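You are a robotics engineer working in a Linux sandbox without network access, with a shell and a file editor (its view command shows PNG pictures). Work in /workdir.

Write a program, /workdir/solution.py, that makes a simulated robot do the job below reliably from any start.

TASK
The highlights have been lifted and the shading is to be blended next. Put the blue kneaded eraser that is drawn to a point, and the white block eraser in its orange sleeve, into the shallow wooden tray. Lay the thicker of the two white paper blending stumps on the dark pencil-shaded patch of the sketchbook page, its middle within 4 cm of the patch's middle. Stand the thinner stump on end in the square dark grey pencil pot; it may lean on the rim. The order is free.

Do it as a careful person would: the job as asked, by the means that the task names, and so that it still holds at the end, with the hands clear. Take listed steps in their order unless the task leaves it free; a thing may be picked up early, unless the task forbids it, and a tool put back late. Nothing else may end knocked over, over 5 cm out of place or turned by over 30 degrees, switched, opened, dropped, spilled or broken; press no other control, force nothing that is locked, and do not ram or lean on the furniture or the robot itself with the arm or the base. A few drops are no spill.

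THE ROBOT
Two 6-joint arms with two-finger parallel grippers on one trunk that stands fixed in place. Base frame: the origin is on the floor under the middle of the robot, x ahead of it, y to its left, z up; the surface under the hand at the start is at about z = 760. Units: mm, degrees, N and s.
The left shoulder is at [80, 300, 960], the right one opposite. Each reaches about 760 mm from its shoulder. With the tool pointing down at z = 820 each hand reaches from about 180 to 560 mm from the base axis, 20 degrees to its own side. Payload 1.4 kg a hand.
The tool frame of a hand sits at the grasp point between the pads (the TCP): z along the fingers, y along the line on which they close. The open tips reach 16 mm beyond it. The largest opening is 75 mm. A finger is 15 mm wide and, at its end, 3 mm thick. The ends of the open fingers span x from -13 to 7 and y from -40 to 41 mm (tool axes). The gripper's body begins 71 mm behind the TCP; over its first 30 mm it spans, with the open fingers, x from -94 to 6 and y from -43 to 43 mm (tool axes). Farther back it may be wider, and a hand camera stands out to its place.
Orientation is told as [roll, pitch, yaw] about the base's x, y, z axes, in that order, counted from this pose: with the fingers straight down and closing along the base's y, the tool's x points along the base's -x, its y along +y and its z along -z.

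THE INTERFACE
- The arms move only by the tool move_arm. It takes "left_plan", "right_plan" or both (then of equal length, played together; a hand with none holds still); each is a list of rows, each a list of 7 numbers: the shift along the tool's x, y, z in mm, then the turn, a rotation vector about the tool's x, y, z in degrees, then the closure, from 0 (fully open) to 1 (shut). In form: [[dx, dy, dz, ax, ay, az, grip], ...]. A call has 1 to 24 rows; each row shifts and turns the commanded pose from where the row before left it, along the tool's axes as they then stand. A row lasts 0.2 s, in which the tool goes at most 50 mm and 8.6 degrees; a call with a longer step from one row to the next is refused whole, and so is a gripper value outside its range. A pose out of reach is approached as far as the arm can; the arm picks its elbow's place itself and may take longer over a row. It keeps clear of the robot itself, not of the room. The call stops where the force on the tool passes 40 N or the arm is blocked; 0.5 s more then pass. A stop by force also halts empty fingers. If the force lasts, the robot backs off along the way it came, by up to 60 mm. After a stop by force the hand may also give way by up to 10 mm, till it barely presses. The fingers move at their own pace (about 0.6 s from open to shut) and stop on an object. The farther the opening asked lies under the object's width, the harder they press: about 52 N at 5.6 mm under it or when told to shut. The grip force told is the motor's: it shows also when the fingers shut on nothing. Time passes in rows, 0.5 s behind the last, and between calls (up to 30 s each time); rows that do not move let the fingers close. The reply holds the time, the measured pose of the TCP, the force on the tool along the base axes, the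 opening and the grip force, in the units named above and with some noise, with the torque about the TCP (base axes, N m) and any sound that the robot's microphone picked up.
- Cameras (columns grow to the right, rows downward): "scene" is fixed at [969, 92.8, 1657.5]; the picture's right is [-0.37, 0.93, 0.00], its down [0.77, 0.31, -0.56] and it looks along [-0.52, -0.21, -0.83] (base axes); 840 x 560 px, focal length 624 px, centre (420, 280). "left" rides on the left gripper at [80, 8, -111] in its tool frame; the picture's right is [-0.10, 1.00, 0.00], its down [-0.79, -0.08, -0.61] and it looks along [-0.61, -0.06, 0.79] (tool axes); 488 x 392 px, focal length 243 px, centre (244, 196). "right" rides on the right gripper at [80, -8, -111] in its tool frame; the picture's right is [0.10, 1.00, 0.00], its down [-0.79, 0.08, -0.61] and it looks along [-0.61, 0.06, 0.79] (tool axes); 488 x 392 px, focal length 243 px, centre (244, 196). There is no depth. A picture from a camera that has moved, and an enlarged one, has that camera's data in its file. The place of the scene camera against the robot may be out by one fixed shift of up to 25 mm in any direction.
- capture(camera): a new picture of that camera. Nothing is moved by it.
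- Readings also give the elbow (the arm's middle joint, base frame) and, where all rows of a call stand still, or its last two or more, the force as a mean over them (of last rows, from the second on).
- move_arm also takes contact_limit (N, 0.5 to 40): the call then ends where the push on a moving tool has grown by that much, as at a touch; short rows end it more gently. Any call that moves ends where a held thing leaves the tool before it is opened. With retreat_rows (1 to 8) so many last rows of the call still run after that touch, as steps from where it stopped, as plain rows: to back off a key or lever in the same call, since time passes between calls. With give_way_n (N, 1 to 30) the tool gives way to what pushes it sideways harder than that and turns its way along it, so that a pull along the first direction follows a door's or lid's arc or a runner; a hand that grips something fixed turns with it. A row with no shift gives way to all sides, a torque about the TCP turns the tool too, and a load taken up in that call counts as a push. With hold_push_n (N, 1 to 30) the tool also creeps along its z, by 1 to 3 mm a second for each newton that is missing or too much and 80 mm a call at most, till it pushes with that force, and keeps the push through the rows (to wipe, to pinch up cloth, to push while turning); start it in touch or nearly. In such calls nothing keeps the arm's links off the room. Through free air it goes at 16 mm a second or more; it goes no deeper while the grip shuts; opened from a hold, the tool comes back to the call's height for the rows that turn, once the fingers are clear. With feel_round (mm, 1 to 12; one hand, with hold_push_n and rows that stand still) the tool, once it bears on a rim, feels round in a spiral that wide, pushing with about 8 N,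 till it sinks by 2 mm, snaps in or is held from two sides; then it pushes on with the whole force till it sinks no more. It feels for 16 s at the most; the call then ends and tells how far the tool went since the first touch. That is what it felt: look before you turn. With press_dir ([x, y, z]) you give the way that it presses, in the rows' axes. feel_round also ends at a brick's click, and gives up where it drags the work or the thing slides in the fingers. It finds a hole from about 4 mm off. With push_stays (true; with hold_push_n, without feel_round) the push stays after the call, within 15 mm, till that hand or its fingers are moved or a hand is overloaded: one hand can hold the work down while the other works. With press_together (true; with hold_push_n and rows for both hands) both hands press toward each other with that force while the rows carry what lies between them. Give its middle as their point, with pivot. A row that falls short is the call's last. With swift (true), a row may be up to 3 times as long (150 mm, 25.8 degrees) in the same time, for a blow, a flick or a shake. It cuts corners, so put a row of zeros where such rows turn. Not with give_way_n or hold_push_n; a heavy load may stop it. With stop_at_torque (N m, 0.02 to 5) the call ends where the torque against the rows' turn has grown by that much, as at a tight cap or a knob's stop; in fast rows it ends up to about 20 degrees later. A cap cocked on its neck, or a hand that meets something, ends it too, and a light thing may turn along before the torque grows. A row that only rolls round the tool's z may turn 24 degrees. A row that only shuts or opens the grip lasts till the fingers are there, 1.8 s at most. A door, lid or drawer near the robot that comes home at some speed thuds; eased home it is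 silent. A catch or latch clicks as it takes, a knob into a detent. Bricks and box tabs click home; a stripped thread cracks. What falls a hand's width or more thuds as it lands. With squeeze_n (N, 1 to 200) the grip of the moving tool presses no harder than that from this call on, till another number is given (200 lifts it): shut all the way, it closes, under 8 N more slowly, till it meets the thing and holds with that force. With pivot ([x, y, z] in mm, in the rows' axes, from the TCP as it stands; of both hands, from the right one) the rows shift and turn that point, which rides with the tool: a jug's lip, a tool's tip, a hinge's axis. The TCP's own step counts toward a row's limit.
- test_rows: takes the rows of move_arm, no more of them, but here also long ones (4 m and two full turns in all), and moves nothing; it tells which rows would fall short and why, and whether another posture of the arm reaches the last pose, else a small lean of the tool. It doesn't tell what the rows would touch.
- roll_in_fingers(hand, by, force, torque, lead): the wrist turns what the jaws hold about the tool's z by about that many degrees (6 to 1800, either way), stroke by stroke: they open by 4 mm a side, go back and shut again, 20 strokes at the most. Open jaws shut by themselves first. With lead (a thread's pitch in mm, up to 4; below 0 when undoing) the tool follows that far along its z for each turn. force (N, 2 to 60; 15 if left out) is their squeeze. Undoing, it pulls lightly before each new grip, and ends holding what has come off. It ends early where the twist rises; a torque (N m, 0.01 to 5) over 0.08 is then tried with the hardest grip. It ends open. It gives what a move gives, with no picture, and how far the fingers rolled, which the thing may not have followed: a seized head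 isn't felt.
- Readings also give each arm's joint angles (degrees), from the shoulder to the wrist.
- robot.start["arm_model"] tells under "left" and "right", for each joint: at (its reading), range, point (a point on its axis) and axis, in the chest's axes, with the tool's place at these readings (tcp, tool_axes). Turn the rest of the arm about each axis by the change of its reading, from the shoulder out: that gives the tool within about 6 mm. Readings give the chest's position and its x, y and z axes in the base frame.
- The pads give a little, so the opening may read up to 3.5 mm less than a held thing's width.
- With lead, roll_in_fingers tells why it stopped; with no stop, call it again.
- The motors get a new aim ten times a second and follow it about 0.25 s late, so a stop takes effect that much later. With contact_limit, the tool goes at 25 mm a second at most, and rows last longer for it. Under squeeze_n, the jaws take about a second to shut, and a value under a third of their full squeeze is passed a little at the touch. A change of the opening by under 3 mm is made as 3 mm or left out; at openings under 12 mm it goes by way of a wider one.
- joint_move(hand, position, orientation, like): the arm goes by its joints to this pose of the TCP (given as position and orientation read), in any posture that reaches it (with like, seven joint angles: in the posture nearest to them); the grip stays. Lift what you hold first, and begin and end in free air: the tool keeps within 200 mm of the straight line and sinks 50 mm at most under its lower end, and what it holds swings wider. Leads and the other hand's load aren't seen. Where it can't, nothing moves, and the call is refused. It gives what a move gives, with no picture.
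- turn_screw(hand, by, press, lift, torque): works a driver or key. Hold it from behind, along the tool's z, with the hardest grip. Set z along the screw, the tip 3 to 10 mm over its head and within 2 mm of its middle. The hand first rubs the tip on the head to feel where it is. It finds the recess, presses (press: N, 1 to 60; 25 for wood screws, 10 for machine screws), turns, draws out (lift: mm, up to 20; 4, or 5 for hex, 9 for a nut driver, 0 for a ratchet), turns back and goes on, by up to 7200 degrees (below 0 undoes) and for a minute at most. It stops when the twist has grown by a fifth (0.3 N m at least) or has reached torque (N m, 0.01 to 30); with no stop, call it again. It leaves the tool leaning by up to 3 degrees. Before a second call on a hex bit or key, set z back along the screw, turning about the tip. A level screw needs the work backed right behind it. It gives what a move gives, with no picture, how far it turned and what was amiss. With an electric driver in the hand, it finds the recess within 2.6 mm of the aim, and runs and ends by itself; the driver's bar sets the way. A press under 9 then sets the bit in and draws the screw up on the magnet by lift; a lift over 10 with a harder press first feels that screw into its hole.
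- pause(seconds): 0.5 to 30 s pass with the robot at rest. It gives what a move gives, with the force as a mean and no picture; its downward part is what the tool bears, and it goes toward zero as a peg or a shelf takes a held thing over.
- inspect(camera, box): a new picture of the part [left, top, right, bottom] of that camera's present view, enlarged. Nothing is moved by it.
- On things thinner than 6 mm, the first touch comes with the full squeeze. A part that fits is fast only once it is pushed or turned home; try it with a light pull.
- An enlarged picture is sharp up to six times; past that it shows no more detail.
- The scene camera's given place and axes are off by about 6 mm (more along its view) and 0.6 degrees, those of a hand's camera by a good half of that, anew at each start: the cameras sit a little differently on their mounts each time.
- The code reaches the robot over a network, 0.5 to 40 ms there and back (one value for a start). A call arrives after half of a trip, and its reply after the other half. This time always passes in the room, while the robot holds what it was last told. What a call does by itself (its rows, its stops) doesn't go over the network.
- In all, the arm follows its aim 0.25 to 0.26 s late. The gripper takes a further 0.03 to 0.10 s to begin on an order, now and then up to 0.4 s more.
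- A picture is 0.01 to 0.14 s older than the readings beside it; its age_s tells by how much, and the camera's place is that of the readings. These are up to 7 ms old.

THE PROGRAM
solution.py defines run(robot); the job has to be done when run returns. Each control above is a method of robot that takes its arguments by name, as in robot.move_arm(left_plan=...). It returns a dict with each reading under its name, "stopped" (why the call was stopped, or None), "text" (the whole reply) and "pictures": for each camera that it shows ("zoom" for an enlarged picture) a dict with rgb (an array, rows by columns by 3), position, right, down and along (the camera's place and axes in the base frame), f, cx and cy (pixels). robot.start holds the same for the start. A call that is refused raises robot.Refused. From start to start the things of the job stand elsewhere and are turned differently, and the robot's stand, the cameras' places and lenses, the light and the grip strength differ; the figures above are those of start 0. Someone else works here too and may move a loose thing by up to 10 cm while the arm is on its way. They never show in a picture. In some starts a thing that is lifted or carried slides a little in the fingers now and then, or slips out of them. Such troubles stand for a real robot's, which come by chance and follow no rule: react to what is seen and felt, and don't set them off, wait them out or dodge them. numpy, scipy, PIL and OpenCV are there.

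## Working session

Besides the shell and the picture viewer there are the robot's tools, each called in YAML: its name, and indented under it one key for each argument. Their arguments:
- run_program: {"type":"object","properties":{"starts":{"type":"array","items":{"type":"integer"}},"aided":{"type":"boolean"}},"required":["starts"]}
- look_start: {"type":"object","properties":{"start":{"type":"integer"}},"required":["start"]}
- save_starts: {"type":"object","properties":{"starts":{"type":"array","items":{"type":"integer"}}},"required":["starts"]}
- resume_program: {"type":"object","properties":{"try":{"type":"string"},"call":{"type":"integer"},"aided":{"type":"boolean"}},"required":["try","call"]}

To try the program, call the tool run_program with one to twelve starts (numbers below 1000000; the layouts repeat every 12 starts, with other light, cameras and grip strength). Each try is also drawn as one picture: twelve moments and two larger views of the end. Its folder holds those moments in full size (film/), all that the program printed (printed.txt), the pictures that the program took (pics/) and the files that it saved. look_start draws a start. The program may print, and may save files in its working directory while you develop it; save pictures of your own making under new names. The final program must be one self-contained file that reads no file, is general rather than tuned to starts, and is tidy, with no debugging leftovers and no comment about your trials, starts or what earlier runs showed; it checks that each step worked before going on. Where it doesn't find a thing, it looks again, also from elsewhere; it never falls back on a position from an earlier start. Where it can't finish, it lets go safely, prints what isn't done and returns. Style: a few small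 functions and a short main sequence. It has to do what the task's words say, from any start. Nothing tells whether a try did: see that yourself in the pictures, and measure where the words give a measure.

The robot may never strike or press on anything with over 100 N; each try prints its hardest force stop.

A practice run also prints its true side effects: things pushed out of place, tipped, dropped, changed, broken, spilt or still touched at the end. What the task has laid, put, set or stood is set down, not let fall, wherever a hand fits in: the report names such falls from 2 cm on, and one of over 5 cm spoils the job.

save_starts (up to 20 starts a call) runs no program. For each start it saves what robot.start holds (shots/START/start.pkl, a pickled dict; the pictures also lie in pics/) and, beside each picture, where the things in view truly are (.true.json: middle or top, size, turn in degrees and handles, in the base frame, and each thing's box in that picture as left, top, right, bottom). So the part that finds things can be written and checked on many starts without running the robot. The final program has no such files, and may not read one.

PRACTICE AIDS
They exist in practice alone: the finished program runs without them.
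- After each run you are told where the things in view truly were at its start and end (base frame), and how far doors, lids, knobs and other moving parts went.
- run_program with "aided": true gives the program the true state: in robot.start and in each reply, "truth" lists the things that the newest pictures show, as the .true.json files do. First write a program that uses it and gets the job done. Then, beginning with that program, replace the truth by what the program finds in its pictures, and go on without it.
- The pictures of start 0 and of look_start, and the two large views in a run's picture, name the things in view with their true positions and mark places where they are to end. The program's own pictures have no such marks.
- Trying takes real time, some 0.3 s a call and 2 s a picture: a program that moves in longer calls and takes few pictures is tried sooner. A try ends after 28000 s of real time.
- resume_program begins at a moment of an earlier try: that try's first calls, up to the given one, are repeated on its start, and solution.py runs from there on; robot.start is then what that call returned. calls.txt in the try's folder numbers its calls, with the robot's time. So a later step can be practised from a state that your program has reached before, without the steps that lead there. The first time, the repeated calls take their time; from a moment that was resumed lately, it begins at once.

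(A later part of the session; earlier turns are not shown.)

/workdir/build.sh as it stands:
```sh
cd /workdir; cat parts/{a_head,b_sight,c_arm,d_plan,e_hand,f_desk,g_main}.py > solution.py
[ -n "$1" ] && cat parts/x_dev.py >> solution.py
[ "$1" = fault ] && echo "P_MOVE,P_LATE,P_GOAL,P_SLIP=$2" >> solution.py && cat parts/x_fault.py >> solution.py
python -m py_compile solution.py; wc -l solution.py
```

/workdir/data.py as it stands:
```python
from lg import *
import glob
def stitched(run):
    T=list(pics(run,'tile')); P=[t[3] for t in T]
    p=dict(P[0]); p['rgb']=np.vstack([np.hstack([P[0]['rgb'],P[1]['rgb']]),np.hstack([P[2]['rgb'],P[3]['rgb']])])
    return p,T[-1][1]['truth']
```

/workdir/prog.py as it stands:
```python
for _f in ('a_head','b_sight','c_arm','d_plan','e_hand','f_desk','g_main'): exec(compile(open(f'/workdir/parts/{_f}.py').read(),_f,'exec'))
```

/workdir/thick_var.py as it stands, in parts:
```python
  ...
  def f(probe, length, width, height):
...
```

run_program:
  starts: [3000,3001,3002,3003,3004,3005,3006,3007,3008,3009,3010,3011]

```text
start 3000: the program ran to its end; ended at 363 s after 254 calls; force stops 0; side effects: none; picture: runs/039_start3000/film.png
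truly, at the start (base frame, mm): pointed kneaded eraser middle [384.0, -195.0, 772.0]; wooden tool tray middle [338.0, 7.0, 769.0], turned -3.0 degrees; white block eraser middle [468.0, 132.0, 766.0], turned -78.0 degrees; thick blending stump middle [460.0, -320.0, 771.0], turned -180.0 degrees; sketchbook middle [499.0, -314.0, 763.0], turned 179.0 degrees; thin blending stump middle [638.0, 151.0, 764.0], turned -36.0 degrees; pencil pot middle [717.0, 5.0, 809.0], turned 10.0 degrees; phone volume key middle [477.0, -238.0, 771.0], slid to -0.0 (shut 0.0, open 1.0); mobile phone middle [516.0, -199.0, 771.0], turned 179.0 degrees; thin paper sheet middle [555.0, -310.0, 765.0], its own corners [[709.0, -104.0, 764.0], [432.0, -85.0, 765.0], [401.0, -522.0, 765.0], [680.0, -514.0, 765.0]], 100% lying open; plain wooden pencil middle [724.0, -439.0, 763.0], turned 85.0 degrees; round kneaded eraser middle [779.0, -396.0, 769.0]; clear wrapper middle [783.0, -402.0, 761.0], its own corners [[802.0, -386.0, 760.0], [764.0, -377.0, 760.0], [765.0, -419.0, 761.0], [806.0, -423.0, 762.0]], 100% lying open; yellow pencil middle [680.0, -598.0, 764.0], turned -108.0 degrees; dark green pencil middle [701.0, -585.0, 764.0], turned -102.0 degrees; keyed ear cup middle [821.0, -222.0, 800.0], turned to 0.0 degrees (shut 0.0, open 95.0)
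truly, at the end (base frame, mm): pointed kneaded eraser middle [291.0, 15.0, 771.0]; wooden tool tray middle [337.0, 9.0, 769.0], turned -4.0 degrees; white block eraser middle [369.0, 11.0, 770.0], turned -19.0 degrees; thick blending stump middle [383.0, -210.0, 771.0], turned -96.0 degrees; sketchbook middle [499.0, -314.0, 763.0], turned 179.0 degrees; thin blending stump middle [691.0, 32.0, 825.0], turned -26.0 degrees; pencil pot middle [714.0, 9.0, 809.0], turned 5.0 degrees; pencil shaving middle [315.0, -473.0, 761.0], turned -180.0 degrees; sketchbook cover middle [482.0, -744.0, 763.0], turned to -0.0 degrees (shut 180.0, open 0.0)
truly, parts that move: phone volume key slides from 0 (shut) to 1 (open) mm: -0 at the start, -0 to -0 on the way, -0 at the end; keyed ear cup turns from 0 (shut) to 95 (open) degrees: 0 at the start, 0 to 0 on the way, 0 at the end; sketchbook cover turns from 180 (shut) to 0 (open) degrees: 0 at the start, 0 to 0 on the way, -0 at the end; plain ear cup turns from 0 (shut) to 95 (open) degrees: 0 at the start, 0 to 0 on the way, 0 at the end; phone power key slides from 0 (shut) to 1 (open) mm: -0 at the start, -0 to -0 on the way, -0 at the end; headphones power key slides from 0 (shut) to 1 (open) mm: -0 at the start, -0 to -0 on the way, -0 at the end
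The kneaded eraser is at the tray.
The block eraser is at the tray.
The thick stump is at the patch.
The thin stump is at the pot.

start 3001: the program ran to its end; ended at 303 s after 207 calls; force stops 0; side effects: none; picture: runs/039_start3001/film.png
truly, at the start (base frame, mm): pointed kneaded eraser middle [384.0, -195.0, 772.0]; wooden tool tray middle [387.0, 6.0, 769.0], turned -160.0 degrees; white block eraser middle [440.0, 185.0, 766.0], turned -153.0 degrees; thick blending stump middle [460.0, -320.0, 771.0], turned -180.0 degrees; sketchbook middle [499.0, -314.0, 763.0], turned 179.0 degrees; thin blending stump middle [420.0, 240.0, 764.0], turned 8.0 degrees; pencil pot middle [584.0, 50.0, 809.0], turned 125.0 degrees; phone volume key middle [477.0, -238.0, 771.0], slid to -0.0 (shut 0.0, open 1.0); mobile phone middle [516.0, -199.0, 771.0], turned 179.0 degrees; thin paper sheet middle [555.0, -310.0, 765.0], its own corners [[709.0, -104.0, 764.0], [432.0, -85.0, 765.0], [401.0, -522.0, 765.0], [680.0, -514.0, 765.0]], 100% lying open; plain wooden pencil middle [724.0, -439.0, 763.0], turned 85.0 degrees; round kneaded eraser middle [779.0, -396.0, 769.0]; clear wrapper middle [783.0, -402.0, 761.0], its own corners [[802.0, -386.0, 760.0], [764.0, -377.0, 760.0], [765.0, -419.0, 761.0], [806.0, -423.0, 762.0]], 100% lying open; yellow pencil middle [680.0, -598.0, 764.0], turned -108.0 degrees; dark green pencil middle [701.0, -585.0, 764.0], turned -102.0 degrees; keyed ear cup middle [821.0, -222.0, 800.0], turned to 0.0 degrees (shut 0.0, open 95.0)
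truly, at the end (base frame, mm): pointed kneaded eraser middle [341.0, -4.0, 771.0]; wooden tool tray middle [385.0, 11.0, 769.0], turned -160.0 degrees; white block eraser middle [413.0, 29.0, 770.0], turned -160.0 degrees; thick blending stump middle [381.0, -213.0, 771.0], turned -92.0 degrees; sketchbook middle [499.0, -314.0, 763.0], turned 179.0 degrees; thin blending stump middle [626.0, 44.0, 827.0], turned -10.0 degrees; pencil pot middle [589.0, 48.0, 809.0], turned 128.0 degrees; pencil shaving middle [315.0, -473.0, 761.0], turned -180.0 degrees; sketchbook cover middle [482.0, -744.0, 763.0], turned to -0.0 degrees (shut 180.0, open 0.0)
truly, parts that move: phone volume key slides from 0 (shut) to 1 (open) mm: -0 at the start, -0 to -0 on the way, -0 at the end; keyed ear cup turns from 0 (shut) to 95 (open) degrees: 0 at the start, 0 to 0 on the way, 0 at the end; sketchbook cover turns from 180 (shut) to 0 (open) degrees: 0 at the start, 0 to 0 on the way, -0 at the end; plain ear cup turns from 0 (shut) to 95 (open) degrees: 0 at the start, 0 to 0 on the way, 0 at the end; phone power key slides from 0 (shut) to 1 (open) mm: -0 at the start, -0 to -0 on the way, -0 at the end; headphones power key slides from 0 (shut) to 1 (open) mm: -0 at the start, -0 to -0 on the way, -0 at the end
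The kneaded eraser is at the tray.
The block eraser is at the tray.
The thick stump is at the patch.
The thin stump is at the pot.

start 3002: the program ran to its end; ended at 299 s after 214 calls; force stops 0; side effects: none; picture: runs/039_start3002/film.png
truly, at the start (base frame, mm): pointed kneaded eraser middle [334.0, -195.0, 772.0]; wooden tool tray middle [361.0, 20.0, 769.0], turned 177.0 degrees; white block eraser middle [393.0, 166.0, 766.0], turned -122.0 degrees; thick blending stump middle [410.0, -320.0, 771.0], turned -180.0 degrees; sketchbook middle [449.0, -314.0, 763.0], turned 179.0 degrees; thin blending stump middle [525.0, 109.0, 764.0], turned 10.0 degrees; pencil pot middle [557.0, 22.0, 809.0], turned -121.0 degrees; phone volume key middle [427.0, -238.0, 771.0], slid to -0.0 (shut 0.0, open 1.0); phone power key middle [427.0, -210.0, 771.0], slid to -0.0 (shut 0.0, open 1.0); thin paper sheet middle [505.0, -310.0, 765.0], its own corners [[659.0, -104.0, 764.0], [382.0, -85.0, 765.0], [351.0, -522.0, 765.0], [630.0, -514.0, 765.0]], 100% lying open; mobile phone middle [466.0, -199.0, 771.0], turned 179.0 degrees; plain wooden pencil middle [674.0, -439.0, 763.0], turned 85.0 degrees; clear wrapper middle [733.0, -402.0, 761.0], its own corners [[752.0, -386.0, 760.0], [714.0, -377.0, 760.0], [715.0, -419.0, 761.0], [756.0, -423.0, 762.0]], 100% lying open; keyed ear cup middle [771.0, -222.0, 800.0], turned to 0.0 degrees (shut 0.0, open 95.0); yellow pencil middle [630.0, -598.0, 764.0], turned -108.0 degrees; dark green pencil middle [651.0, -585.0, 764.0], turned -102.0 degrees
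truly, at the end (base frame, mm): pointed kneaded eraser middle [309.0, 27.0, 771.0]; wooden tool tray middle [361.0, 21.0, 769.0], turned 177.0 degrees; white block eraser middle [393.0, 34.0, 770.0], turned -139.0 degrees; thick blending stump middle [335.0, -210.0, 771.0], turned -101.0 degrees; sketchbook middle [449.0, -314.0, 763.0], turned 179.0 degrees; thin blending stump middle [543.0, 56.0, 826.0], turned -54.0 degrees; pencil pot middle [551.0, 22.0, 809.0], turned -117.0 degrees; sketchbook cover middle [432.0, -744.0, 763.0], turned to -0.0 degrees (shut 180.0, open 0.0)
truly, parts that move: phone volume key slides from 0 (shut) to 1 (open) mm: -0 at the start, -0 to -0 on the way, -0 at the end; phone power key slides from 0 (shut) to 1 (open) mm: -0 at the start, -0 to -0 on the way, -0 at the end; keyed ear cup turns from 0 (shut) to 95 (open) degrees: 0 at the start, 0 to 0 on the way, 0 at the end; sketchbook cover turns from 180 (shut) to 0 (open) degrees: 0 at the start, 0 to 0 on the way, -0 at the end; plain ear cup turns from 0 (shut) to 95 (open) degrees: 0 at the start, 0 to 0 on the way, 0 at the end
The kneaded eraser is at the tray.
The block eraser is at the tray.
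The thick stump is at the patch.
The thin stump is at the pot.

start 3003: the program ran to its end; ended at 294 s after 209 calls; force stops 0; side effects: none; picture: runs/039_start3003/film.png
truly, at the start (base frame, mm): pointed kneaded eraser middle [384.0, -145.0, 772.0]; wooden tool tray middle [370.0, 74.0, 769.0], turned -37.0 degrees; white block eraser middle [428.0, 275.0, 766.0], turned 58.0 degrees; thick blending stump middle [460.0, -270.0, 771.0], turned -180.0 degrees; sketchbook middle [499.0, -264.0, 763.0], turned 179.0 degrees; thin blending stump middle [519.0, 221.0, 764.0], turned -73.0 degrees; pencil pot middle [628.0, 69.0, 809.0], turned -22.0 degrees; phone volume key middle [477.0, -188.0, 771.0], slid to -0.0 (shut 0.0, open 1.0); thin paper sheet middle [555.0, -260.0, 765.0], its own corners [[709.0, -54.0, 764.0], [432.0, -35.0, 765.0], [401.0, -472.0, 765.0], [680.0, -464.0, 765.0]], 100% lying open; mobile phone middle [516.0, -149.0, 771.0], turned 179.0 degrees; yellow pencil middle [680.0, -548.0, 764.0], turned -108.0 degrees; dark green pencil middle [701.0, -535.0, 764.0], turned -102.0 degrees; sketchbook cover middle [482.0, -694.0, 763.0], turned to 0.0 degrees (shut 180.0, open 0.0)
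truly, at the end (base frame, mm): pointed kneaded eraser middle [340.0, 94.0, 771.0]; wooden tool tray middle [371.0, 76.0, 769.0], turned -36.0 degrees; white block eraser middle [405.0, 60.0, 770.0], turned -22.0 degrees; thick blending stump middle [384.0, -153.0, 771.0], turned -99.0 degrees; sketchbook middle [499.0, -264.0, 763.0], turned 179.0 degrees; thin blending stump middle [593.0, 55.0, 826.0], turned 12.0 degrees; pencil pot middle [626.0, 68.0, 809.0], turned -25.0 degrees; sketchbook cover middle [482.0, -694.0, 763.0], turned to -0.0 degrees (shut 180.0, open 0.0)
truly, parts that move: phone volume key slides from 0 (shut) to 1 (open) mm: -0 at the start, -0 to -0 on the way, -0 at the end; sketchbook cover turns from 180 (shut) to 0 (open) degrees: 0 at the start, 0 to 0 on the way, -0 at the end; plain ear cup turns from 0 (shut) to 95 (open) degrees: 0 at the start, 0 to 0 on the way, 0 at the end; keyed ear cup turns from 0 (shut) to 95 (open) degrees: 0 at the start, 0 to 0 on the way, 0 at the end; phone power key slides from 0 (shut) to 1 (open) mm: -0 at the start, -0 to -0 on the way, -0 at the end
The kneaded eraser is at the tray.
The block eraser is at the tray.
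The thick stump is at the patch.
The thin stump is at the pot.

start 3004: the program ran to its end; ended at 373 s after 245 calls; force stops 0; side effects: none; picture: runs/039_start3004/film.png
truly, at the start (base frame, mm): pointed kneaded eraser middle [613.0, 102.0, 773.0]; wooden tool tray middle [462.0, -117.0, 769.0], turned 82.0 degrees; white block eraser middle [330.0, -84.0, 766.0], turned -16.0 degrees; thick blending stump middle [685.0, -25.0, 771.0], turned 178.0 degrees; sketchbook middle [724.0, -20.0, 763.0], turned 177.0 degrees; thin blending stump middle [223.0, -17.0, 764.0], turned 106.0 degrees; pencil pot middle [439.0, 175.0, 809.0], turned -91.0 degrees; plain ear cup middle [580.0, 299.0, 801.0], turned to 0.0 degrees (shut 0.0, open 95.0); folding headphones middle [618.0, 312.0, 784.0], turned -90.0 degrees; white eraser chip middle [616.0, 252.0, 762.0], turned -90.0 degrees; headphones power key middle [652.0, 311.0, 831.0], slid to -0.0 (shut 0.0, open 1.0); keyed ear cup middle [672.0, 321.0, 800.0], turned to 0.0 degrees (shut 0.0, open 95.0); sketchbook cover middle [693.0, -450.0, 755.0], turned to -2.0 degrees (shut 180.0, open 0.0); mobile phone middle [745.0, 94.0, 771.0], turned 177.0 degrees; eraser case lid middle [697.0, 580.0, 787.0], turned to -0.0 degrees (shut 0.0, open 120.0); eraser case middle [700.0, 580.0, 773.0], turned -90.0 degrees
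truly, at the end (base frame, mm): pointed kneaded eraser middle [469.0, -88.0, 772.0]; wooden tool tray middle [462.0, -117.0, 769.0], turned 82.0 degrees; white block eraser middle [455.0, -149.0, 770.0], turned -26.0 degrees; thick blending stump middle [611.0, 106.0, 771.0], turned -132.0 degrees; sketchbook middle [726.0, -22.0, 763.0], turned 177.0 degrees; thin blending stump middle [463.0, 149.0, 826.0], turned 139.0 degrees; pencil pot middle [439.0, 175.0, 809.0], turned -91.0 degrees
truly, parts that move: plain ear cup turns from 0 (shut) to 95 (open) degrees: 0 at the start, 0 to 0 on the way, 0 at the end; headphones power key slides from 0 (shut) to 1 (open) mm: -0 at the start, -0 to -0 on the way, -0 at the end; keyed ear cup turns from 0 (shut) to 95 (open) degrees: 0 at the start, 0 to 0 on the way, 0 at the end; sketchbook cover turns from 180 (shut) to 0 (open) degrees: -2 at the start, -2 to -2 on the way, -2 at the end; eraser case lid turns from 0 (shut) to 120 (open) degrees: -0 at the start, -0 to -0 on the way, -0 at the end; phone power key slides from 0 (shut) to 1 (open) mm: -0 at the start, -0 to -0 on the way, -0 at the end; phone volume key slides from 0 (shut) to 1 (open) mm: -0 at the start, -0 to -0 on the way, -0 at the end
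The kneaded eraser is at the tray.
The block eraser is at the tray.
The thick stump is at the patch.
The thin stump is at the pot.

start 3005: the program ran to its end; ended at 297 s after 205 calls; force stops 0; side effects: none; picture: runs/039_start3005/film.png
truly, at the start (base frame, mm): pointed kneaded eraser middle [384.0, -145.0, 772.0]; wooden tool tray middle [420.0, 30.0, 769.0], turned -180.0 degrees; white block eraser middle [427.0, 144.0, 766.0], turned -76.0 degrees; thick blending stump middle [460.0, -270.0, 771.0], turned 180.0 degrees; sketchbook middle [499.0, -264.0, 763.0], turned 179.0 degrees; thin blending stump middle [519.0, 163.0, 764.0], turned 57.0 degrees; pencil pot middle [625.0, 118.0, 809.0], turned 105.0 degrees; thin paper sheet middle [555.0, -260.0, 765.0], its own corners [[709.0, -54.0, 764.0], [432.0, -35.0, 765.0], [401.0, -472.0, 765.0], [680.0, -464.0, 765.0]], 100% lying open; mobile phone middle [516.0, -149.0, 771.0], turned 179.0 degrees; plain wooden pencil middle [724.0, -389.0, 763.0], turned 85.0 degrees; yellow pencil middle [680.0, -548.0, 764.0], turned -108.0 degrees; dark green pencil middle [701.0, -535.0, 764.0], turned -102.0 degrees; round kneaded eraser middle [779.0, -346.0, 769.0]; clear wrapper middle [783.0, -352.0, 761.0], its own corners [[802.0, -336.0, 760.0], [764.0, -327.0, 760.0], [765.0, -369.0, 761.0], [806.0, -373.0, 762.0]], 100% lying open; sketchbook cover middle [482.0, -694.0, 763.0], turned to 0.0 degrees (shut 180.0, open 0.0); keyed ear cup middle [821.0, -172.0, 800.0], turned to 0.0 degrees (shut 0.0, open 95.0)
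truly, at the end (base frame, mm): pointed kneaded eraser middle [392.0, 37.0, 771.0]; wooden tool tray middle [421.0, 32.0, 769.0], turned 180.0 degrees; white block eraser middle [462.0, 32.0, 770.0], turned -32.0 degrees; thick blending stump middle [376.0, -157.0, 771.0], turned -95.0 degrees; sketchbook middle [499.0, -264.0, 763.0], turned 179.0 degrees; thin blending stump middle [662.0, 99.0, 827.0], turned -28.0 degrees; pencil pot middle [628.0, 117.0, 809.0], turned 106.0 degrees; sketchbook cover middle [482.0, -694.0, 763.0], turned to -0.0 degrees (shut 180.0, open 0.0)
truly, parts that move: sketchbook cover turns from 180 (shut) to 0 (open) degrees: 0 at the start, 0 to 0 on the way, -0 at the end; keyed ear cup turns from 0 (shut) to 95 (open) degrees: 0 at the start, 0 to 0 on the way, 0 at the end; plain ear cup turns from 0 (shut) to 95 (open) degrees: 0 at the start, 0 to 0 on the way, 0 at the end; phone volume key slides from 0 (shut) to 1 (open) mm: -0 at the start, -0 to -0 on the way, -0 at the end; phone power key slides from 0 (shut) to 1 (open) mm: -0 at the start, -0 to -0 on the way, -0 at the end; headphones power key slides from 0 (shut) to 1 (open) mm: -0 at the start, -0 to -0 on the way, -0 at the end
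The kneaded eraser is at the tray.
The block eraser is at the tray.
The thick stump is at the patch.
The thin stump is at the pot.

start 3006: the program ran to its end; ended at 294 s after 212 calls; force stops 0; side effects: none; picture: runs/039_start3006/film.png
truly, at the start (base frame, mm): pointed kneaded eraser middle [384.0, -145.0, 772.0]; wooden tool tray middle [404.0, 52.0, 769.0], turned 176.0 degrees; white block eraser middle [443.0, 251.0, 766.0], turned -96.0 degrees; thick blending stump middle [460.0, -270.0, 771.0], turned -180.0 degrees; sketchbook middle [499.0, -264.0, 763.0], turned 179.0 degrees; thin blending stump middle [530.0, 212.0, 764.0], turned -88.0 degrees; pencil pot middle [594.0, 79.0, 809.0], turned 168.0 degrees; phone volume key middle [477.0, -188.0, 771.0], slid to -0.0 (shut 0.0, open 1.0); thin paper sheet middle [555.0, -260.0, 765.0], its own corners [[709.0, -54.0, 764.0], [432.0, -35.0, 765.0], [401.0, -472.0, 765.0], [680.0, -464.0, 765.0]], 100% lying open; mobile phone middle [516.0, -149.0, 771.0], turned 179.0 degrees; plain wooden pencil middle [724.0, -389.0, 763.0], turned 85.0 degrees; yellow pencil middle [680.0, -548.0, 764.0], turned -108.0 degrees; dark green pencil middle [701.0, -535.0, 764.0], turned -102.0 degrees; sketchbook cover middle [482.0, -694.0, 763.0], turned to 0.0 degrees (shut 180.0, open 0.0)
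truly, at the end (base frame, mm): pointed kneaded eraser middle [362.0, 54.0, 771.0]; wooden tool tray middle [404.0, 51.0, 769.0], turned 176.0 degrees; white block eraser middle [434.0, 49.0, 770.0], turned -170.0 degrees; thick blending stump middle [379.0, -156.0, 771.0], turned -97.0 degrees; sketchbook middle [499.0, -264.0, 763.0], turned 179.0 degrees; thin blending stump middle [626.0, 98.0, 827.0], turned -136.0 degrees; pencil pot middle [594.0, 79.0, 809.0], turned 168.0 degrees; sketchbook cover middle [482.0, -694.0, 763.0], turned to -0.0 degrees (shut 180.0, open 0.0)
truly, parts that move: phone volume key slides from 0 (shut) to 1 (open) mm: -0 at the start, -0 to -0 on the way, -0 at the end; sketchbook cover turns from 180 (shut) to 0 (open) degrees: 0 at the start, 0 to 0 on the way, -0 at the end; plain ear cup turns from 0 (shut) to 95 (open) degrees: 0 at the start, 0 to 0 on the way, 0 at the end; phone power key slides from 0 (shut) to 1 (open) mm: -0 at the start, -0 to -0 on the way, -0 at the end; keyed ear cup turns from 0 (shut) to 95 (open) degrees: 0 at the start, 0 to 0 on the way, 0 at the end
The kneaded eraser is at the tray.
The block eraser is at the tray.
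The thick stump is at the patch.
The thin stump is at the pot.

start 3007: the program ran to its end; ended at 374 s after 255 calls; force stops 0; side effects: none; picture: runs/039_start3007/film.png
truly, at the start (base frame, mm): pointed kneaded eraser middle [384.0, -195.0, 772.0]; wooden tool tray middle [365.0, 71.0, 769.0], turned 13.0 degrees; white block eraser middle [483.0, 194.0, 766.0], turned -166.0 degrees; thick blending stump middle [460.0, -320.0, 771.0], turned -180.0 degrees; sketchbook middle [499.0, -314.0, 763.0], turned 179.0 degrees; thin blending stump middle [599.0, 174.0, 764.0], turned 132.0 degrees; pencil pot middle [626.0, 11.0, 809.0], turned -176.0 degrees; phone volume key middle [477.0, -238.0, 771.0], slid to -0.0 (shut 0.0, open 1.0); mobile phone middle [516.0, -199.0, 771.0], turned 179.0 degrees; thin paper sheet middle [555.0, -310.0, 765.0], its own corners [[709.0, -104.0, 764.0], [432.0, -85.0, 765.0], [401.0, -522.0, 765.0], [680.0, -514.0, 765.0]], 100% lying open; plain wooden pencil middle [724.0, -439.0, 763.0], turned 85.0 degrees; round kneaded eraser middle [779.0, -396.0, 769.0]; clear wrapper middle [783.0, -402.0, 761.0], its own corners [[802.0, -386.0, 760.0], [764.0, -377.0, 760.0], [765.0, -419.0, 761.0], [806.0, -423.0, 762.0]], 100% lying open; yellow pencil middle [680.0, -598.0, 764.0], turned -108.0 degrees; dark green pencil middle [701.0, -585.0, 764.0], turned -102.0 degrees; keyed ear cup middle [821.0, -222.0, 800.0], turned to 0.0 degrees (shut 0.0, open 95.0)
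truly, at the end (base frame, mm): pointed kneaded eraser middle [322.0, 57.0, 771.0]; wooden tool tray middle [365.0, 68.0, 769.0], turned 13.0 degrees; white block eraser middle [399.0, 72.0, 770.0], turned -173.0 degrees; thick blending stump middle [370.0, -194.0, 771.0], turned -90.0 degrees; sketchbook middle [499.0, -314.0, 763.0], turned 179.0 degrees; thin blending stump middle [655.0, -16.0, 827.0], turned -50.0 degrees; pencil pot middle [628.0, 9.0, 809.0], turned -178.0 degrees; sketchbook cover middle [482.0, -744.0, 763.0], turned to -0.0 degrees (shut 180.0, open 0.0)
truly, parts that move: phone volume key slides from 0 (shut) to 1 (open) mm: -0 at the start, -0 to -0 on the way, -0 at the end; keyed ear cup turns from 0 (shut) to 95 (open) degrees: 0 at the start, 0 to 0 on the way, 0 at the end; sketchbook cover turns from 180 (shut) to 0 (open) degrees: 0 at the start, 0 to 0 on the way, -0 at the end; plain ear cup turns from 0 (shut) to 95 (open) degrees: 0 at the start, 0 to 0 on the way, 0 at the end; phone power key slides from 0 (shut) to 1 (open) mm: -0 at the start, -0 to -0 on the way, -0 at the end; headphones power key slides from 0 (shut) to 1 (open) mm: -0 at the start, -0 to -0 on the way, -0 at the end
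The kneaded eraser is at the tray.
The block eraser is at the tray.
The thick stump is at the patch.
The thin stump is at the pot.

start 3008: the program ran to its end; ended at 363 s after 251 calls; force stops 0; side effects: none; picture: runs/039_start3008/film.png
truly, at the start (base frame, mm): pointed kneaded eraser middle [384.0, -145.0, 772.0]; wooden tool tray middle [355.0, 65.0, 769.0], turned 11.0 degrees; white block eraser middle [382.0, 234.0, 766.0], turned -79.0 degrees; thick blending stump middle [460.0, -270.0, 771.0], turned -180.0 degrees; sketchbook middle [499.0, -264.0, 763.0], turned 179.0 degrees; thin blending stump middle [572.0, 232.0, 764.0], turned -163.0 degrees; pencil pot middle [724.0, 71.0, 809.0], turned -84.0 degrees; phone volume key middle [477.0, -188.0, 771.0], slid to -0.0 (shut 0.0, open 1.0); thin paper sheet middle [555.0, -260.0, 765.0], its own corners [[709.0, -54.0, 764.0], [432.0, -35.0, 765.0], [401.0, -472.0, 765.0], [680.0, -464.0, 765.0]], 100% lying open; mobile phone middle [516.0, -149.0, 771.0], turned 179.0 degrees; plain wooden pencil middle [724.0, -389.0, 763.0], turned 85.0 degrees; yellow pencil middle [680.0, -548.0, 764.0], turned -108.0 degrees; dark green pencil middle [701.0, -535.0, 764.0], turned -102.0 degrees; round kneaded eraser middle [779.0, -346.0, 769.0]; clear wrapper middle [783.0, -352.0, 761.0], its own corners [[802.0, -336.0, 760.0], [764.0, -327.0, 760.0], [765.0, -369.0, 761.0], [806.0, -373.0, 762.0]], 100% lying open; sketchbook cover middle [482.0, -694.0, 763.0], turned to 0.0 degrees (shut 180.0, open 0.0)
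truly, at the end (base frame, mm): pointed kneaded eraser middle [314.0, 63.0, 771.0]; wooden tool tray middle [354.0, 66.0, 769.0], turned 12.0 degrees; white block eraser middle [389.0, 74.0, 770.0], turned -139.0 degrees; thick blending stump middle [378.0, -157.0, 771.0], turned -97.0 degrees; sketchbook middle [499.0, -264.0, 763.0], turned 179.0 degrees; thin blending stump middle [756.0, 48.0, 826.0], turned 146.0 degrees; pencil pot middle [727.0, 69.0, 809.0], turned -81.0 degrees; sketchbook cover middle [482.0, -694.0, 763.0], turned to -0.0 degrees (shut 180.0, open 0.0)
truly, parts that move: phone volume key slides from 0 (shut) to 1 (open) mm: -0 at the start, -0 to -0 on the way, -0 at the end; sketchbook cover turns from 180 (shut) to 0 (open) degrees: 0 at the start, 0 to 0 on the way, -0 at the end; plain ear cup turns from 0 (shut) to 95 (open) degrees: 0 at the start, 0 to 0 on the way, 0 at the end; keyed ear cup turns from 0 (shut) to 95 (open) degrees: 0 at the start, 0 to 0 on the way, 0 at the end; phone power key slides from 0 (shut) to 1 (open) mm: -0 at the start, -0 to -0 on the way, -0 at the end; headphones power key slides from 0 (shut) to 1 (open) mm: -0 at the start, -0 to -0 on the way, -0 at the end
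The kneaded eraser is at the tray.
The block eraser is at the tray.
The thick stump is at the patch.
The thin stump is at the pot.

start 3009: the program ran to its end; ended at 394 s after 266 calls; force stops 0; side effects: none; picture: runs/039_start3009/film.png
truly, at the start (base frame, mm): pointed kneaded eraser middle [536.0, -127.0, 772.0]; wooden tool tray middle [333.0, 16.0, 769.0], turned -13.0 degrees; white block eraser middle [415.0, 188.0, 766.0], turned 78.0 degrees; thick blending stump middle [417.0, -211.0, 771.0], turned 94.0 degrees; sketchbook middle [426.0, -249.0, 763.0], turned 93.0 degrees; thin blending stump middle [495.0, 172.0, 764.0], turned 120.0 degrees; pencil pot middle [688.0, 51.0, 809.0], turned -178.0 degrees; thin paper sheet middle [433.0, -306.0, 765.0], its own corners [[649.0, -444.0, 764.0], [649.0, -167.0, 765.0], [211.0, -167.0, 765.0], [239.0, -444.0, 765.0]], 100% lying open; phone volume key middle [500.0, -222.0, 771.0], slid to -0.0 (shut 0.0, open 1.0); mobile phone middle [542.0, -259.0, 771.0], turned 93.0 degrees; plain wooden pencil middle [674.0, -439.0, 763.0], turned 85.0 degrees; round kneaded eraser middle [729.0, -396.0, 769.0]; clear wrapper middle [733.0, -402.0, 761.0], its own corners [[752.0, -386.0, 760.0], [714.0, -377.0, 760.0], [715.0, -419.0, 761.0], [756.0, -423.0, 762.0]], 100% lying open; headphones power key middle [761.0, -202.0, 831.0], slid to -0.0 (shut 0.0, open 1.0); keyed ear cup middle [771.0, -222.0, 800.0], turned to 0.0 degrees (shut 0.0, open 95.0); yellow pencil middle [630.0, -598.0, 764.0], turned -108.0 degrees
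truly, at the end (base frame, mm): pointed kneaded eraser middle [381.0, 10.0, 771.0]; wooden tool tray middle [334.0, 17.0, 769.0], turned -11.0 degrees; white block eraser middle [307.0, 26.0, 770.0], turned 153.0 degrees; thick blending stump middle [534.0, -122.0, 771.0], turned 1.0 degrees; sketchbook middle [426.0, -249.0, 763.0], turned 93.0 degrees; thin blending stump middle [720.0, 23.0, 827.0], turned 141.0 degrees; pencil pot middle [692.0, 48.0, 809.0], turned -176.0 degrees; thin paper sheet middle [433.0, -306.0, 765.0], its own corners [[650.0, -445.0, 764.0], [649.0, -167.0, 765.0], [211.0, -168.0, 765.0], [239.0, -446.0, 764.0]], 100% lying open
truly, parts that move: phone volume key slides from 0 (shut) to 1 (open) mm: -0 at the start, -0 to -0 on the way, -0 at the end; headphones power key slides from 0 (shut) to 1 (open) mm: -0 at the start, -0 to -0 on the way, -0 at the end; keyed ear cup turns from 0 (shut) to 95 (open) degrees: 0 at the start, 0 to 0 on the way, 0 at the end; plain ear cup turns from 0 (shut) to 95 (open) degrees: 0 at the start, 0 to 0 on the way, 0 at the end; phone power key slides from 0 (shut) to 1 (open) mm: -0 at the start, -0 to -0 on the way, -0 at the end; sketchbook cover turns from 180 (shut) to 0 (open) degrees: -2 at the start, -2 to -2 on the way, -2 at the end
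The kneaded eraser is at the tray.
The block eraser is at the tray.
The thick stump is at the patch.
The thin stump is at the pot.

start 3010: the program ran to its end; ended at 363 s after 239 calls; force stops 0; side effects: none; picture: runs/039_start3010/film.png
truly, at the start (base frame, mm): pointed kneaded eraser middle [384.0, -95.0, 772.0]; wooden tool tray middle [436.0, 92.0, 769.0], turned 1.0 degrees; white block eraser middle [392.0, 249.0, 766.0], turned 127.0 degrees; thick blending stump middle [460.0, -220.0, 771.0], turned -180.0 degrees; sketchbook middle [499.0, -214.0, 763.0], turned 179.0 degrees; thin blending stump middle [471.0, 248.0, 764.0], turned 66.0 degrees; pencil pot middle [683.0, 173.0, 809.0], turned -69.0 degrees; pencil shaving middle [315.0, -373.0, 761.0], turned -180.0 degrees; phone volume key middle [477.0, -138.0, 771.0], slid to -0.0 (shut 0.0, open 1.0); thin paper sheet middle [555.0, -210.0, 765.0], its own corners [[709.0, -4.0, 764.0], [432.0, 15.0, 765.0], [401.0, -422.0, 765.0], [680.0, -414.0, 765.0]], 100% lying open; mobile phone middle [516.0, -99.0, 771.0], turned 179.0 degrees; plain wooden pencil middle [724.0, -339.0, 763.0], turned 85.0 degrees; yellow pencil middle [680.0, -498.0, 764.0], turned -108.0 degrees; dark green pencil middle [701.0, -485.0, 764.0], turned -102.0 degrees; sketchbook cover middle [482.0, -644.0, 763.0], turned to 0.0 degrees (shut 180.0, open 0.0); round kneaded eraser middle [779.0, -296.0, 769.0]
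truly, at the end (base frame, mm): pointed kneaded eraser middle [395.0, 103.0, 771.0]; wooden tool tray middle [435.0, 91.0, 769.0], turned 0.0 degrees; white block eraser middle [468.0, 85.0, 770.0], turned -179.0 degrees; thick blending stump middle [373.0, -114.0, 771.0], turned -96.0 degrees; sketchbook middle [499.0, -214.0, 763.0], turned 179.0 degrees; thin blending stump middle [720.0, 158.0, 827.0], turned -18.0 degrees; pencil pot middle [685.0, 172.0, 809.0], turned -67.0 degrees; sketchbook cover middle [482.0, -644.0, 763.0], turned to -0.0 degrees (shut 180.0, open 0.0)
truly, parts that move: phone volume key slides from 0 (shut) to 1 (open) mm: -0 at the start, -0 to -0 on the way, -0 at the end; sketchbook cover turns from 180 (shut) to 0 (open) degrees: 0 at the start, 0 to 0 on the way, -0 at the end; plain ear cup turns from 0 (shut) to 95 (open) degrees: 0 at the start, 0 to 0 on the way, 0 at the end; keyed ear cup turns from 0 (shut) to 95 (open) degrees: 0 at the start, 0 to 0 on the way, 0 at the end; phone power key slides from 0 (shut) to 1 (open) mm: -0 at the start, -0 to -0 on the way, -0 at the end; headphones power key slides from 0 (shut) to 1 (open) mm: -0 at the start, -0 to -0 on the way, -0 at the end
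Setback with the kneaded eraser: the fingers did not close on the kneaded eraser
The kneaded eraser is at the tray.
The block eraser is at the tray.
The thick stump is at the patch.
The thin stump is at the pot.

start 3011: the program ran to its end; ended at 307 s after 213 calls; force stops 0; side effects: none; picture: runs/039_start3011/film.png
truly, at the start (base frame, mm): pointed kneaded eraser middle [334.0, -95.0, 772.0]; wooden tool tray middle [352.0, 100.0, 769.0], turned 168.0 degrees; white block eraser middle [322.0, 255.0, 766.0], turned -96.0 degrees; thick blending stump middle [410.0, -220.0, 771.0], turned -180.0 degrees; sketchbook middle [449.0, -214.0, 763.0], turned 179.0 degrees; thin blending stump middle [418.0, 259.0, 764.0], turned -67.0 degrees; pencil pot middle [705.0, 109.0, 809.0], turned -42.0 degrees; thin paper sheet middle [505.0, -210.0, 765.0], its own corners [[659.0, -4.0, 764.0], [382.0, 15.0, 765.0], [351.0, -422.0, 765.0], [630.0, -414.0, 765.0]], 100% lying open; phone volume key middle [427.0, -138.0, 771.0], slid to -0.0 (shut 0.0, open 1.0); phone power key middle [427.0, -110.0, 771.0], slid to -0.0 (shut 0.0, open 1.0); mobile phone middle [466.0, -99.0, 771.0], turned 179.0 degrees; plain wooden pencil middle [674.0, -339.0, 763.0], turned 85.0 degrees; yellow pencil middle [630.0, -498.0, 764.0], turned -108.0 degrees; dark green pencil middle [651.0, -485.0, 764.0], turned -102.0 degrees; sketchbook cover middle [432.0, -644.0, 763.0], turned to 0.0 degrees (shut 180.0, open 0.0); white eraser chip middle [702.0, -66.0, 762.0], turned -180.0 degrees
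truly, at the end (base frame, mm): pointed kneaded eraser middle [307.0, 113.0, 771.0]; wooden tool tray middle [351.0, 99.0, 769.0], turned 168.0 degrees; white block eraser middle [384.0, 86.0, 770.0], turned 167.0 degrees; thick blending stump middle [328.0, -110.0, 771.0], turned -100.0 degrees; sketchbook middle [449.0, -214.0, 763.0], turned 179.0 degrees; thin blending stump middle [743.0, 111.0, 827.0], turned 4.0 degrees; pencil pot middle [705.0, 109.0, 809.0], turned -42.0 degrees; sketchbook cover middle [432.0, -644.0, 763.0], turned to -0.0 degrees (shut 180.0, open 0.0)
truly, parts that move: phone volume key slides from 0 (shut) to 1 (open) mm: -0 at the start, -0 to -0 on the way, -0 at the end; phone power key slides from 0 (shut) to 1 (open) mm: -0 at the start, -0 to -0 on the way, -0 at the end; sketchbook cover turns from 180 (shut) to 0 (open) degrees: 0 at the start, 0 to 0 on the way, -0 at the end; plain ear cup turns from 0 (shut) to 95 (open) degrees: 0 at the start, 0 to 0 on the way, 0 at the end; keyed ear cup turns from 0 (shut) to 95 (open) degrees: 0 at the start, 0 to 0 on the way, 0 at the end
The kneaded eraser is at the tray.
The block eraser is at the tray.
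The thick stump is at the patch.
The thin stump is at the pot.
```

```bash
cd /workdir && cp solution.py /tmp/solution_039.py && cp -r parts /tmp/parts_039 && ls runs/039_start3010 runs/039_start3010/film && head -45 runs/039_start3010/calls.txt | cut -c1-200; cat upics.py
```

```text
runs/039_start3010:
calls.txt
film
film.png
pics
printed.txt
solution.py

runs/039_start3010/film:
00_0s.png
01_37s.png
02_53s.png
03_88s.png
04_105s.png
05_117s.png
06_161s.png
07_180s.png
08_230s.png
09_275s.png
10_313s.png
11_363s.png
1 4.5 s move_arm
2 8.9 s move_arm
3 8.9 s inspect
4 8.9 s inspect
5 9.0 s inspect
6 9.0 s inspect
7 30.7 s move_arm
8 31.9 s move_arm
9 31.9 s capture
10 35.0 s move_arm
11 37.1 s move_arm
12 38.1 s move_arm
13 38.1 s capture
14 39.3 s move_arm
15 40.0 s move_arm
16 40.0 s capture
17 41.0 s move_arm
18 41.8 s move_arm
19 41.8 s capture
20 42.6 s move_arm
21 43.3 s move_arm
22 44.1 s move_arm
23 44.8 s move_arm
24 45.5 s move_arm
25 46.3 s move_arm
26 47.0 s move_arm
27 53.1 s move_arm
28 54.5 s move_arm
29 55.8 s move_arm
30 57.5 s move_arm
31 60.6 s move_arm
32 66.1 s move_arm
33 67.4 s move_arm
34 67.4 s inspect
35 67.5 s inspect
36 67.5 s inspect
37 67.5 s inspect
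38 88.3 s move_arm
39 90.6 s move_arm
40 90.7 s capture
41 93.9 s move_arm
42 95.0 s move_arm
43 95.8 s move_arm
44 95.8 s capture
45 97.2 s move_arm
from data import *
from prog import *
import json
def pic(run,name):
    p=json.load(open(f'runs/{run}/pics/{name}.json')); p['rgb']=cv2.imread(f'runs/{run}/pics/{name}.png')[...,::-1].copy(); return p
def over(run,first):
    R=[pic(run,f'{first+k:03d}_zoom') for k in range(4)]
    return dict(R[0],rgb=np.vstack([np.hstack([R[0]['rgb'],R[1]['rgb']]),np.hstack([R[2]['rgb'],R[3]['rgb']])]))
def crop(p,c,r=100,s=2):
    u=np.clip(project(p,np.array(c,float)).astype(int),r,np.array(p['rgb'].shape[1::-1])-r)
    return cv2.resize(p['rgb'][u[1]-r:u[1]+r,u[0]-r:u[0]+r],None,fx=s,fy=s)
```

View /workdir/runs/039_start3010/film.png

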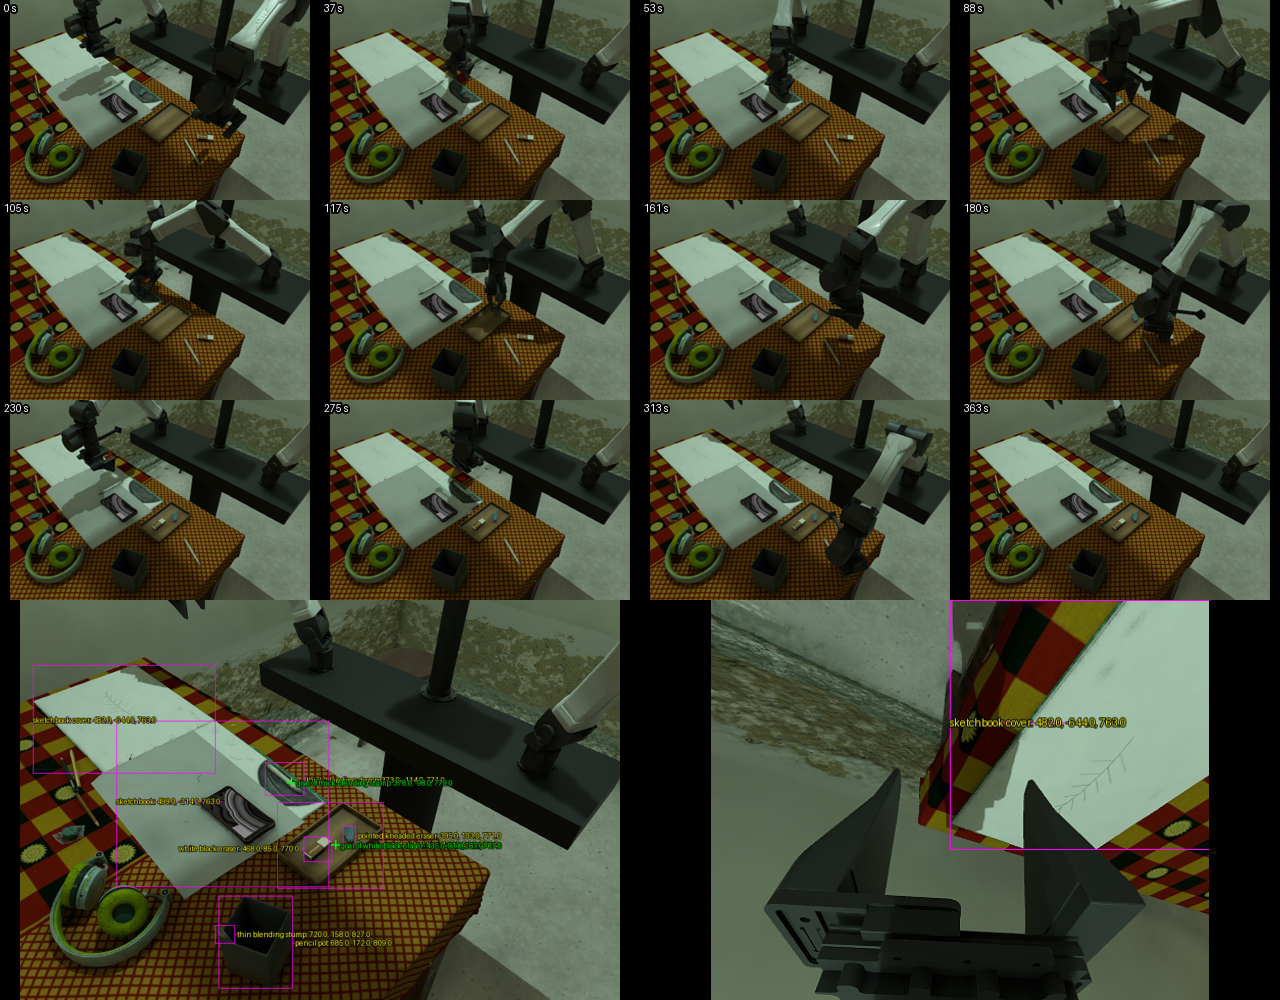

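```bash
cd /workdir && ls runs/039_start3010/pics | grep png | head -24 | tr '\n' ' '; python - <<'EOF'
import cv2,numpy as np,glob
R='runs/039_start3010/'
fs=sorted(glob.glob(R+'pics/*_right.png')+glob.glob(R+'pics/*_left.png'))
print(fs[:12])
ims=[cv2.imread(f) for f in fs if int(f.split('/')[-1][:3])>0][:8]
ims=[cv2.convertScaleAbs(i,alpha=1.3) for i in ims]
cv2.imwrite('v/a.png',np.vstack([np.hstack(ims[:4]),np.hstack(ims[4:8])]))
EOF
```

```text
000_left.png 000_right.png 000_scene.png 004_zoom.png 005_zoom.png 006_zoom.png 007_zoom.png 011_right.png 016_right.png 019_right.png 022_right.png 041_zoom.png 042_zoom.png 043_zoom.png 044_zoom.png 048_left.png 053_left.png 056_left.png 060_left.png 073_left.png 095_zoom.png 096_zoom.png 097_zoom.png 098_zoom.png ['runs/039_start3010/pics/000_left.png', 'runs/039_start3010/pics/000_right.png', 'runs/039_start3010/pics/011_right.png', 'runs/039_start3010/pics/016_right.png', 'runs/039_start3010/pics/019_right.png', 'runs/039_start3010/pics/022_right.png', 'runs/039_start3010/pics/048_left.png', 'runs/039_start3010/pics/053_left.png', 'runs/039_start3010/pics/056_left.png', 'runs/039_start3010/pics/060_left.png', 'runs/039_start3010/pics/073_left.png', 'runs/039_start3010/pics/101_left.png']
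```

View /workdir/v/a.png

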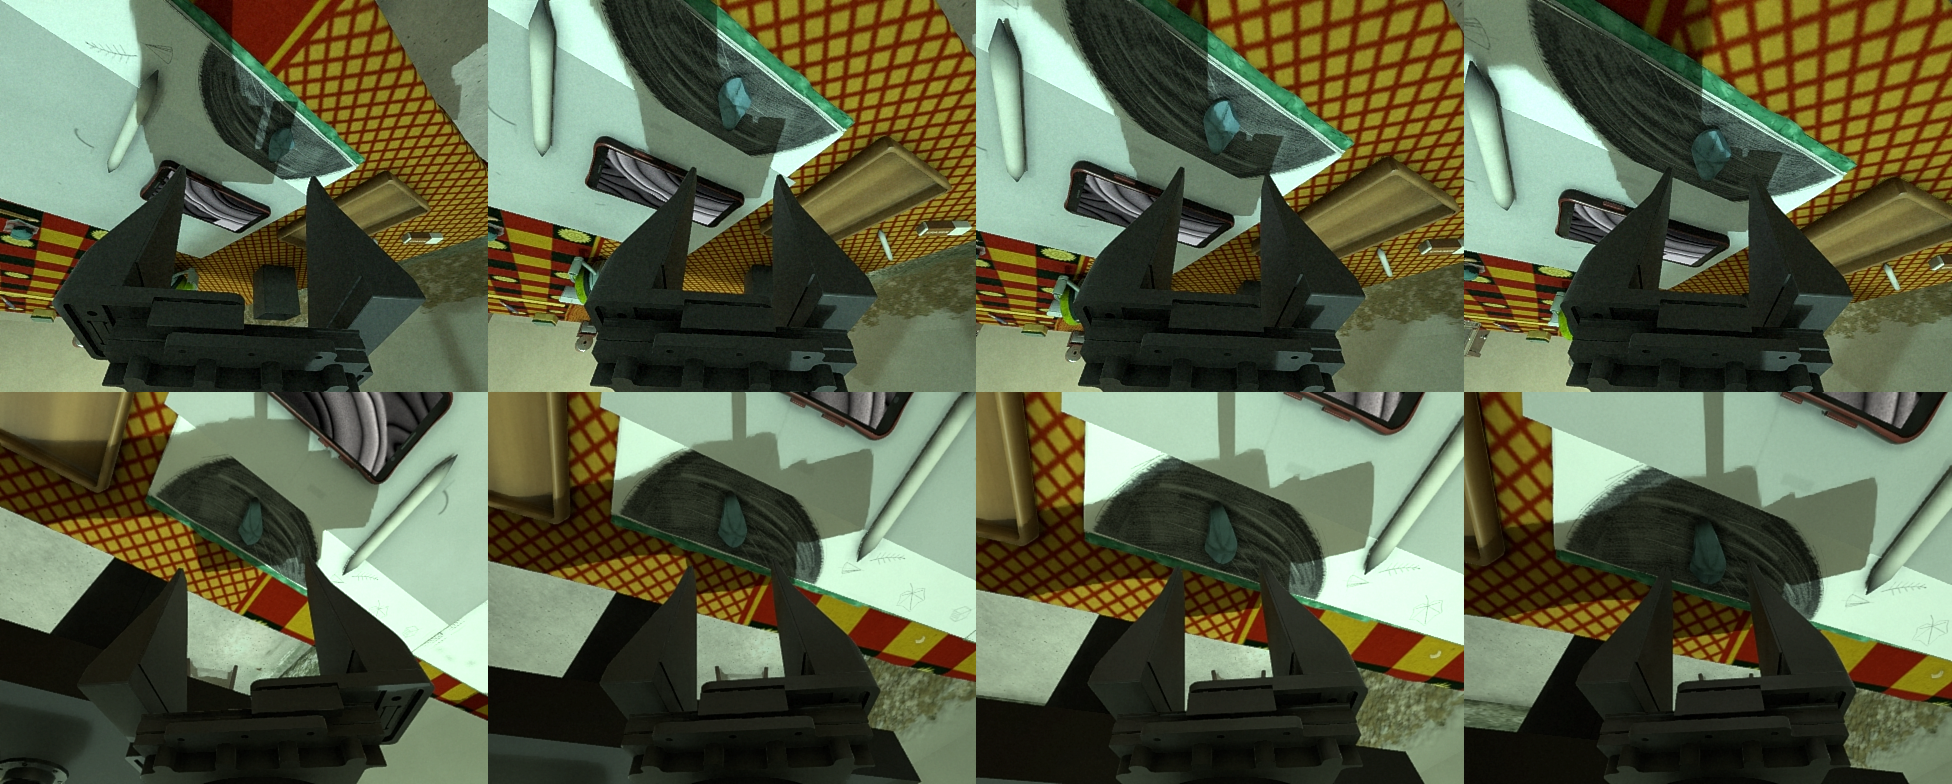

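```bash
cd /workdir && cat > solution.py <<'EOF'
def run(robot):
    s = robot.start
    print({k: s[k] for k in s if k.startswith('right_')})
    for i in range(3):
        r = robot.move_arm(right_plan=[[0, 0, 0, 0, 0, 0, 1.0]] * 4)
        print(r['clock'], r['right_finger_gap'], r['right_grip_force'], r['right_position'], r['right_force'], r['stopped'])
    robot.capture(camera='right')
    r = robot.move_arm(right_plan=[[0, 0, -2, 0, 0, 0, 1.0]] * 3)
    print(r['clock'], r['right_finger_gap'], r['right_grip_force'], r['right_position'], r['right_force'], r['stopped'])
    r = robot.move_arm(right_plan=[[0, 0, 0, 0, 0, 0, 1.0]] * 4)
    print(r['clock'], r['right_finger_gap'], r['right_grip_force'], r['right_position'], r['right_force'], r['stopped'])
    robot.capture(camera='right')
EOF
```

```text
(no output)
```

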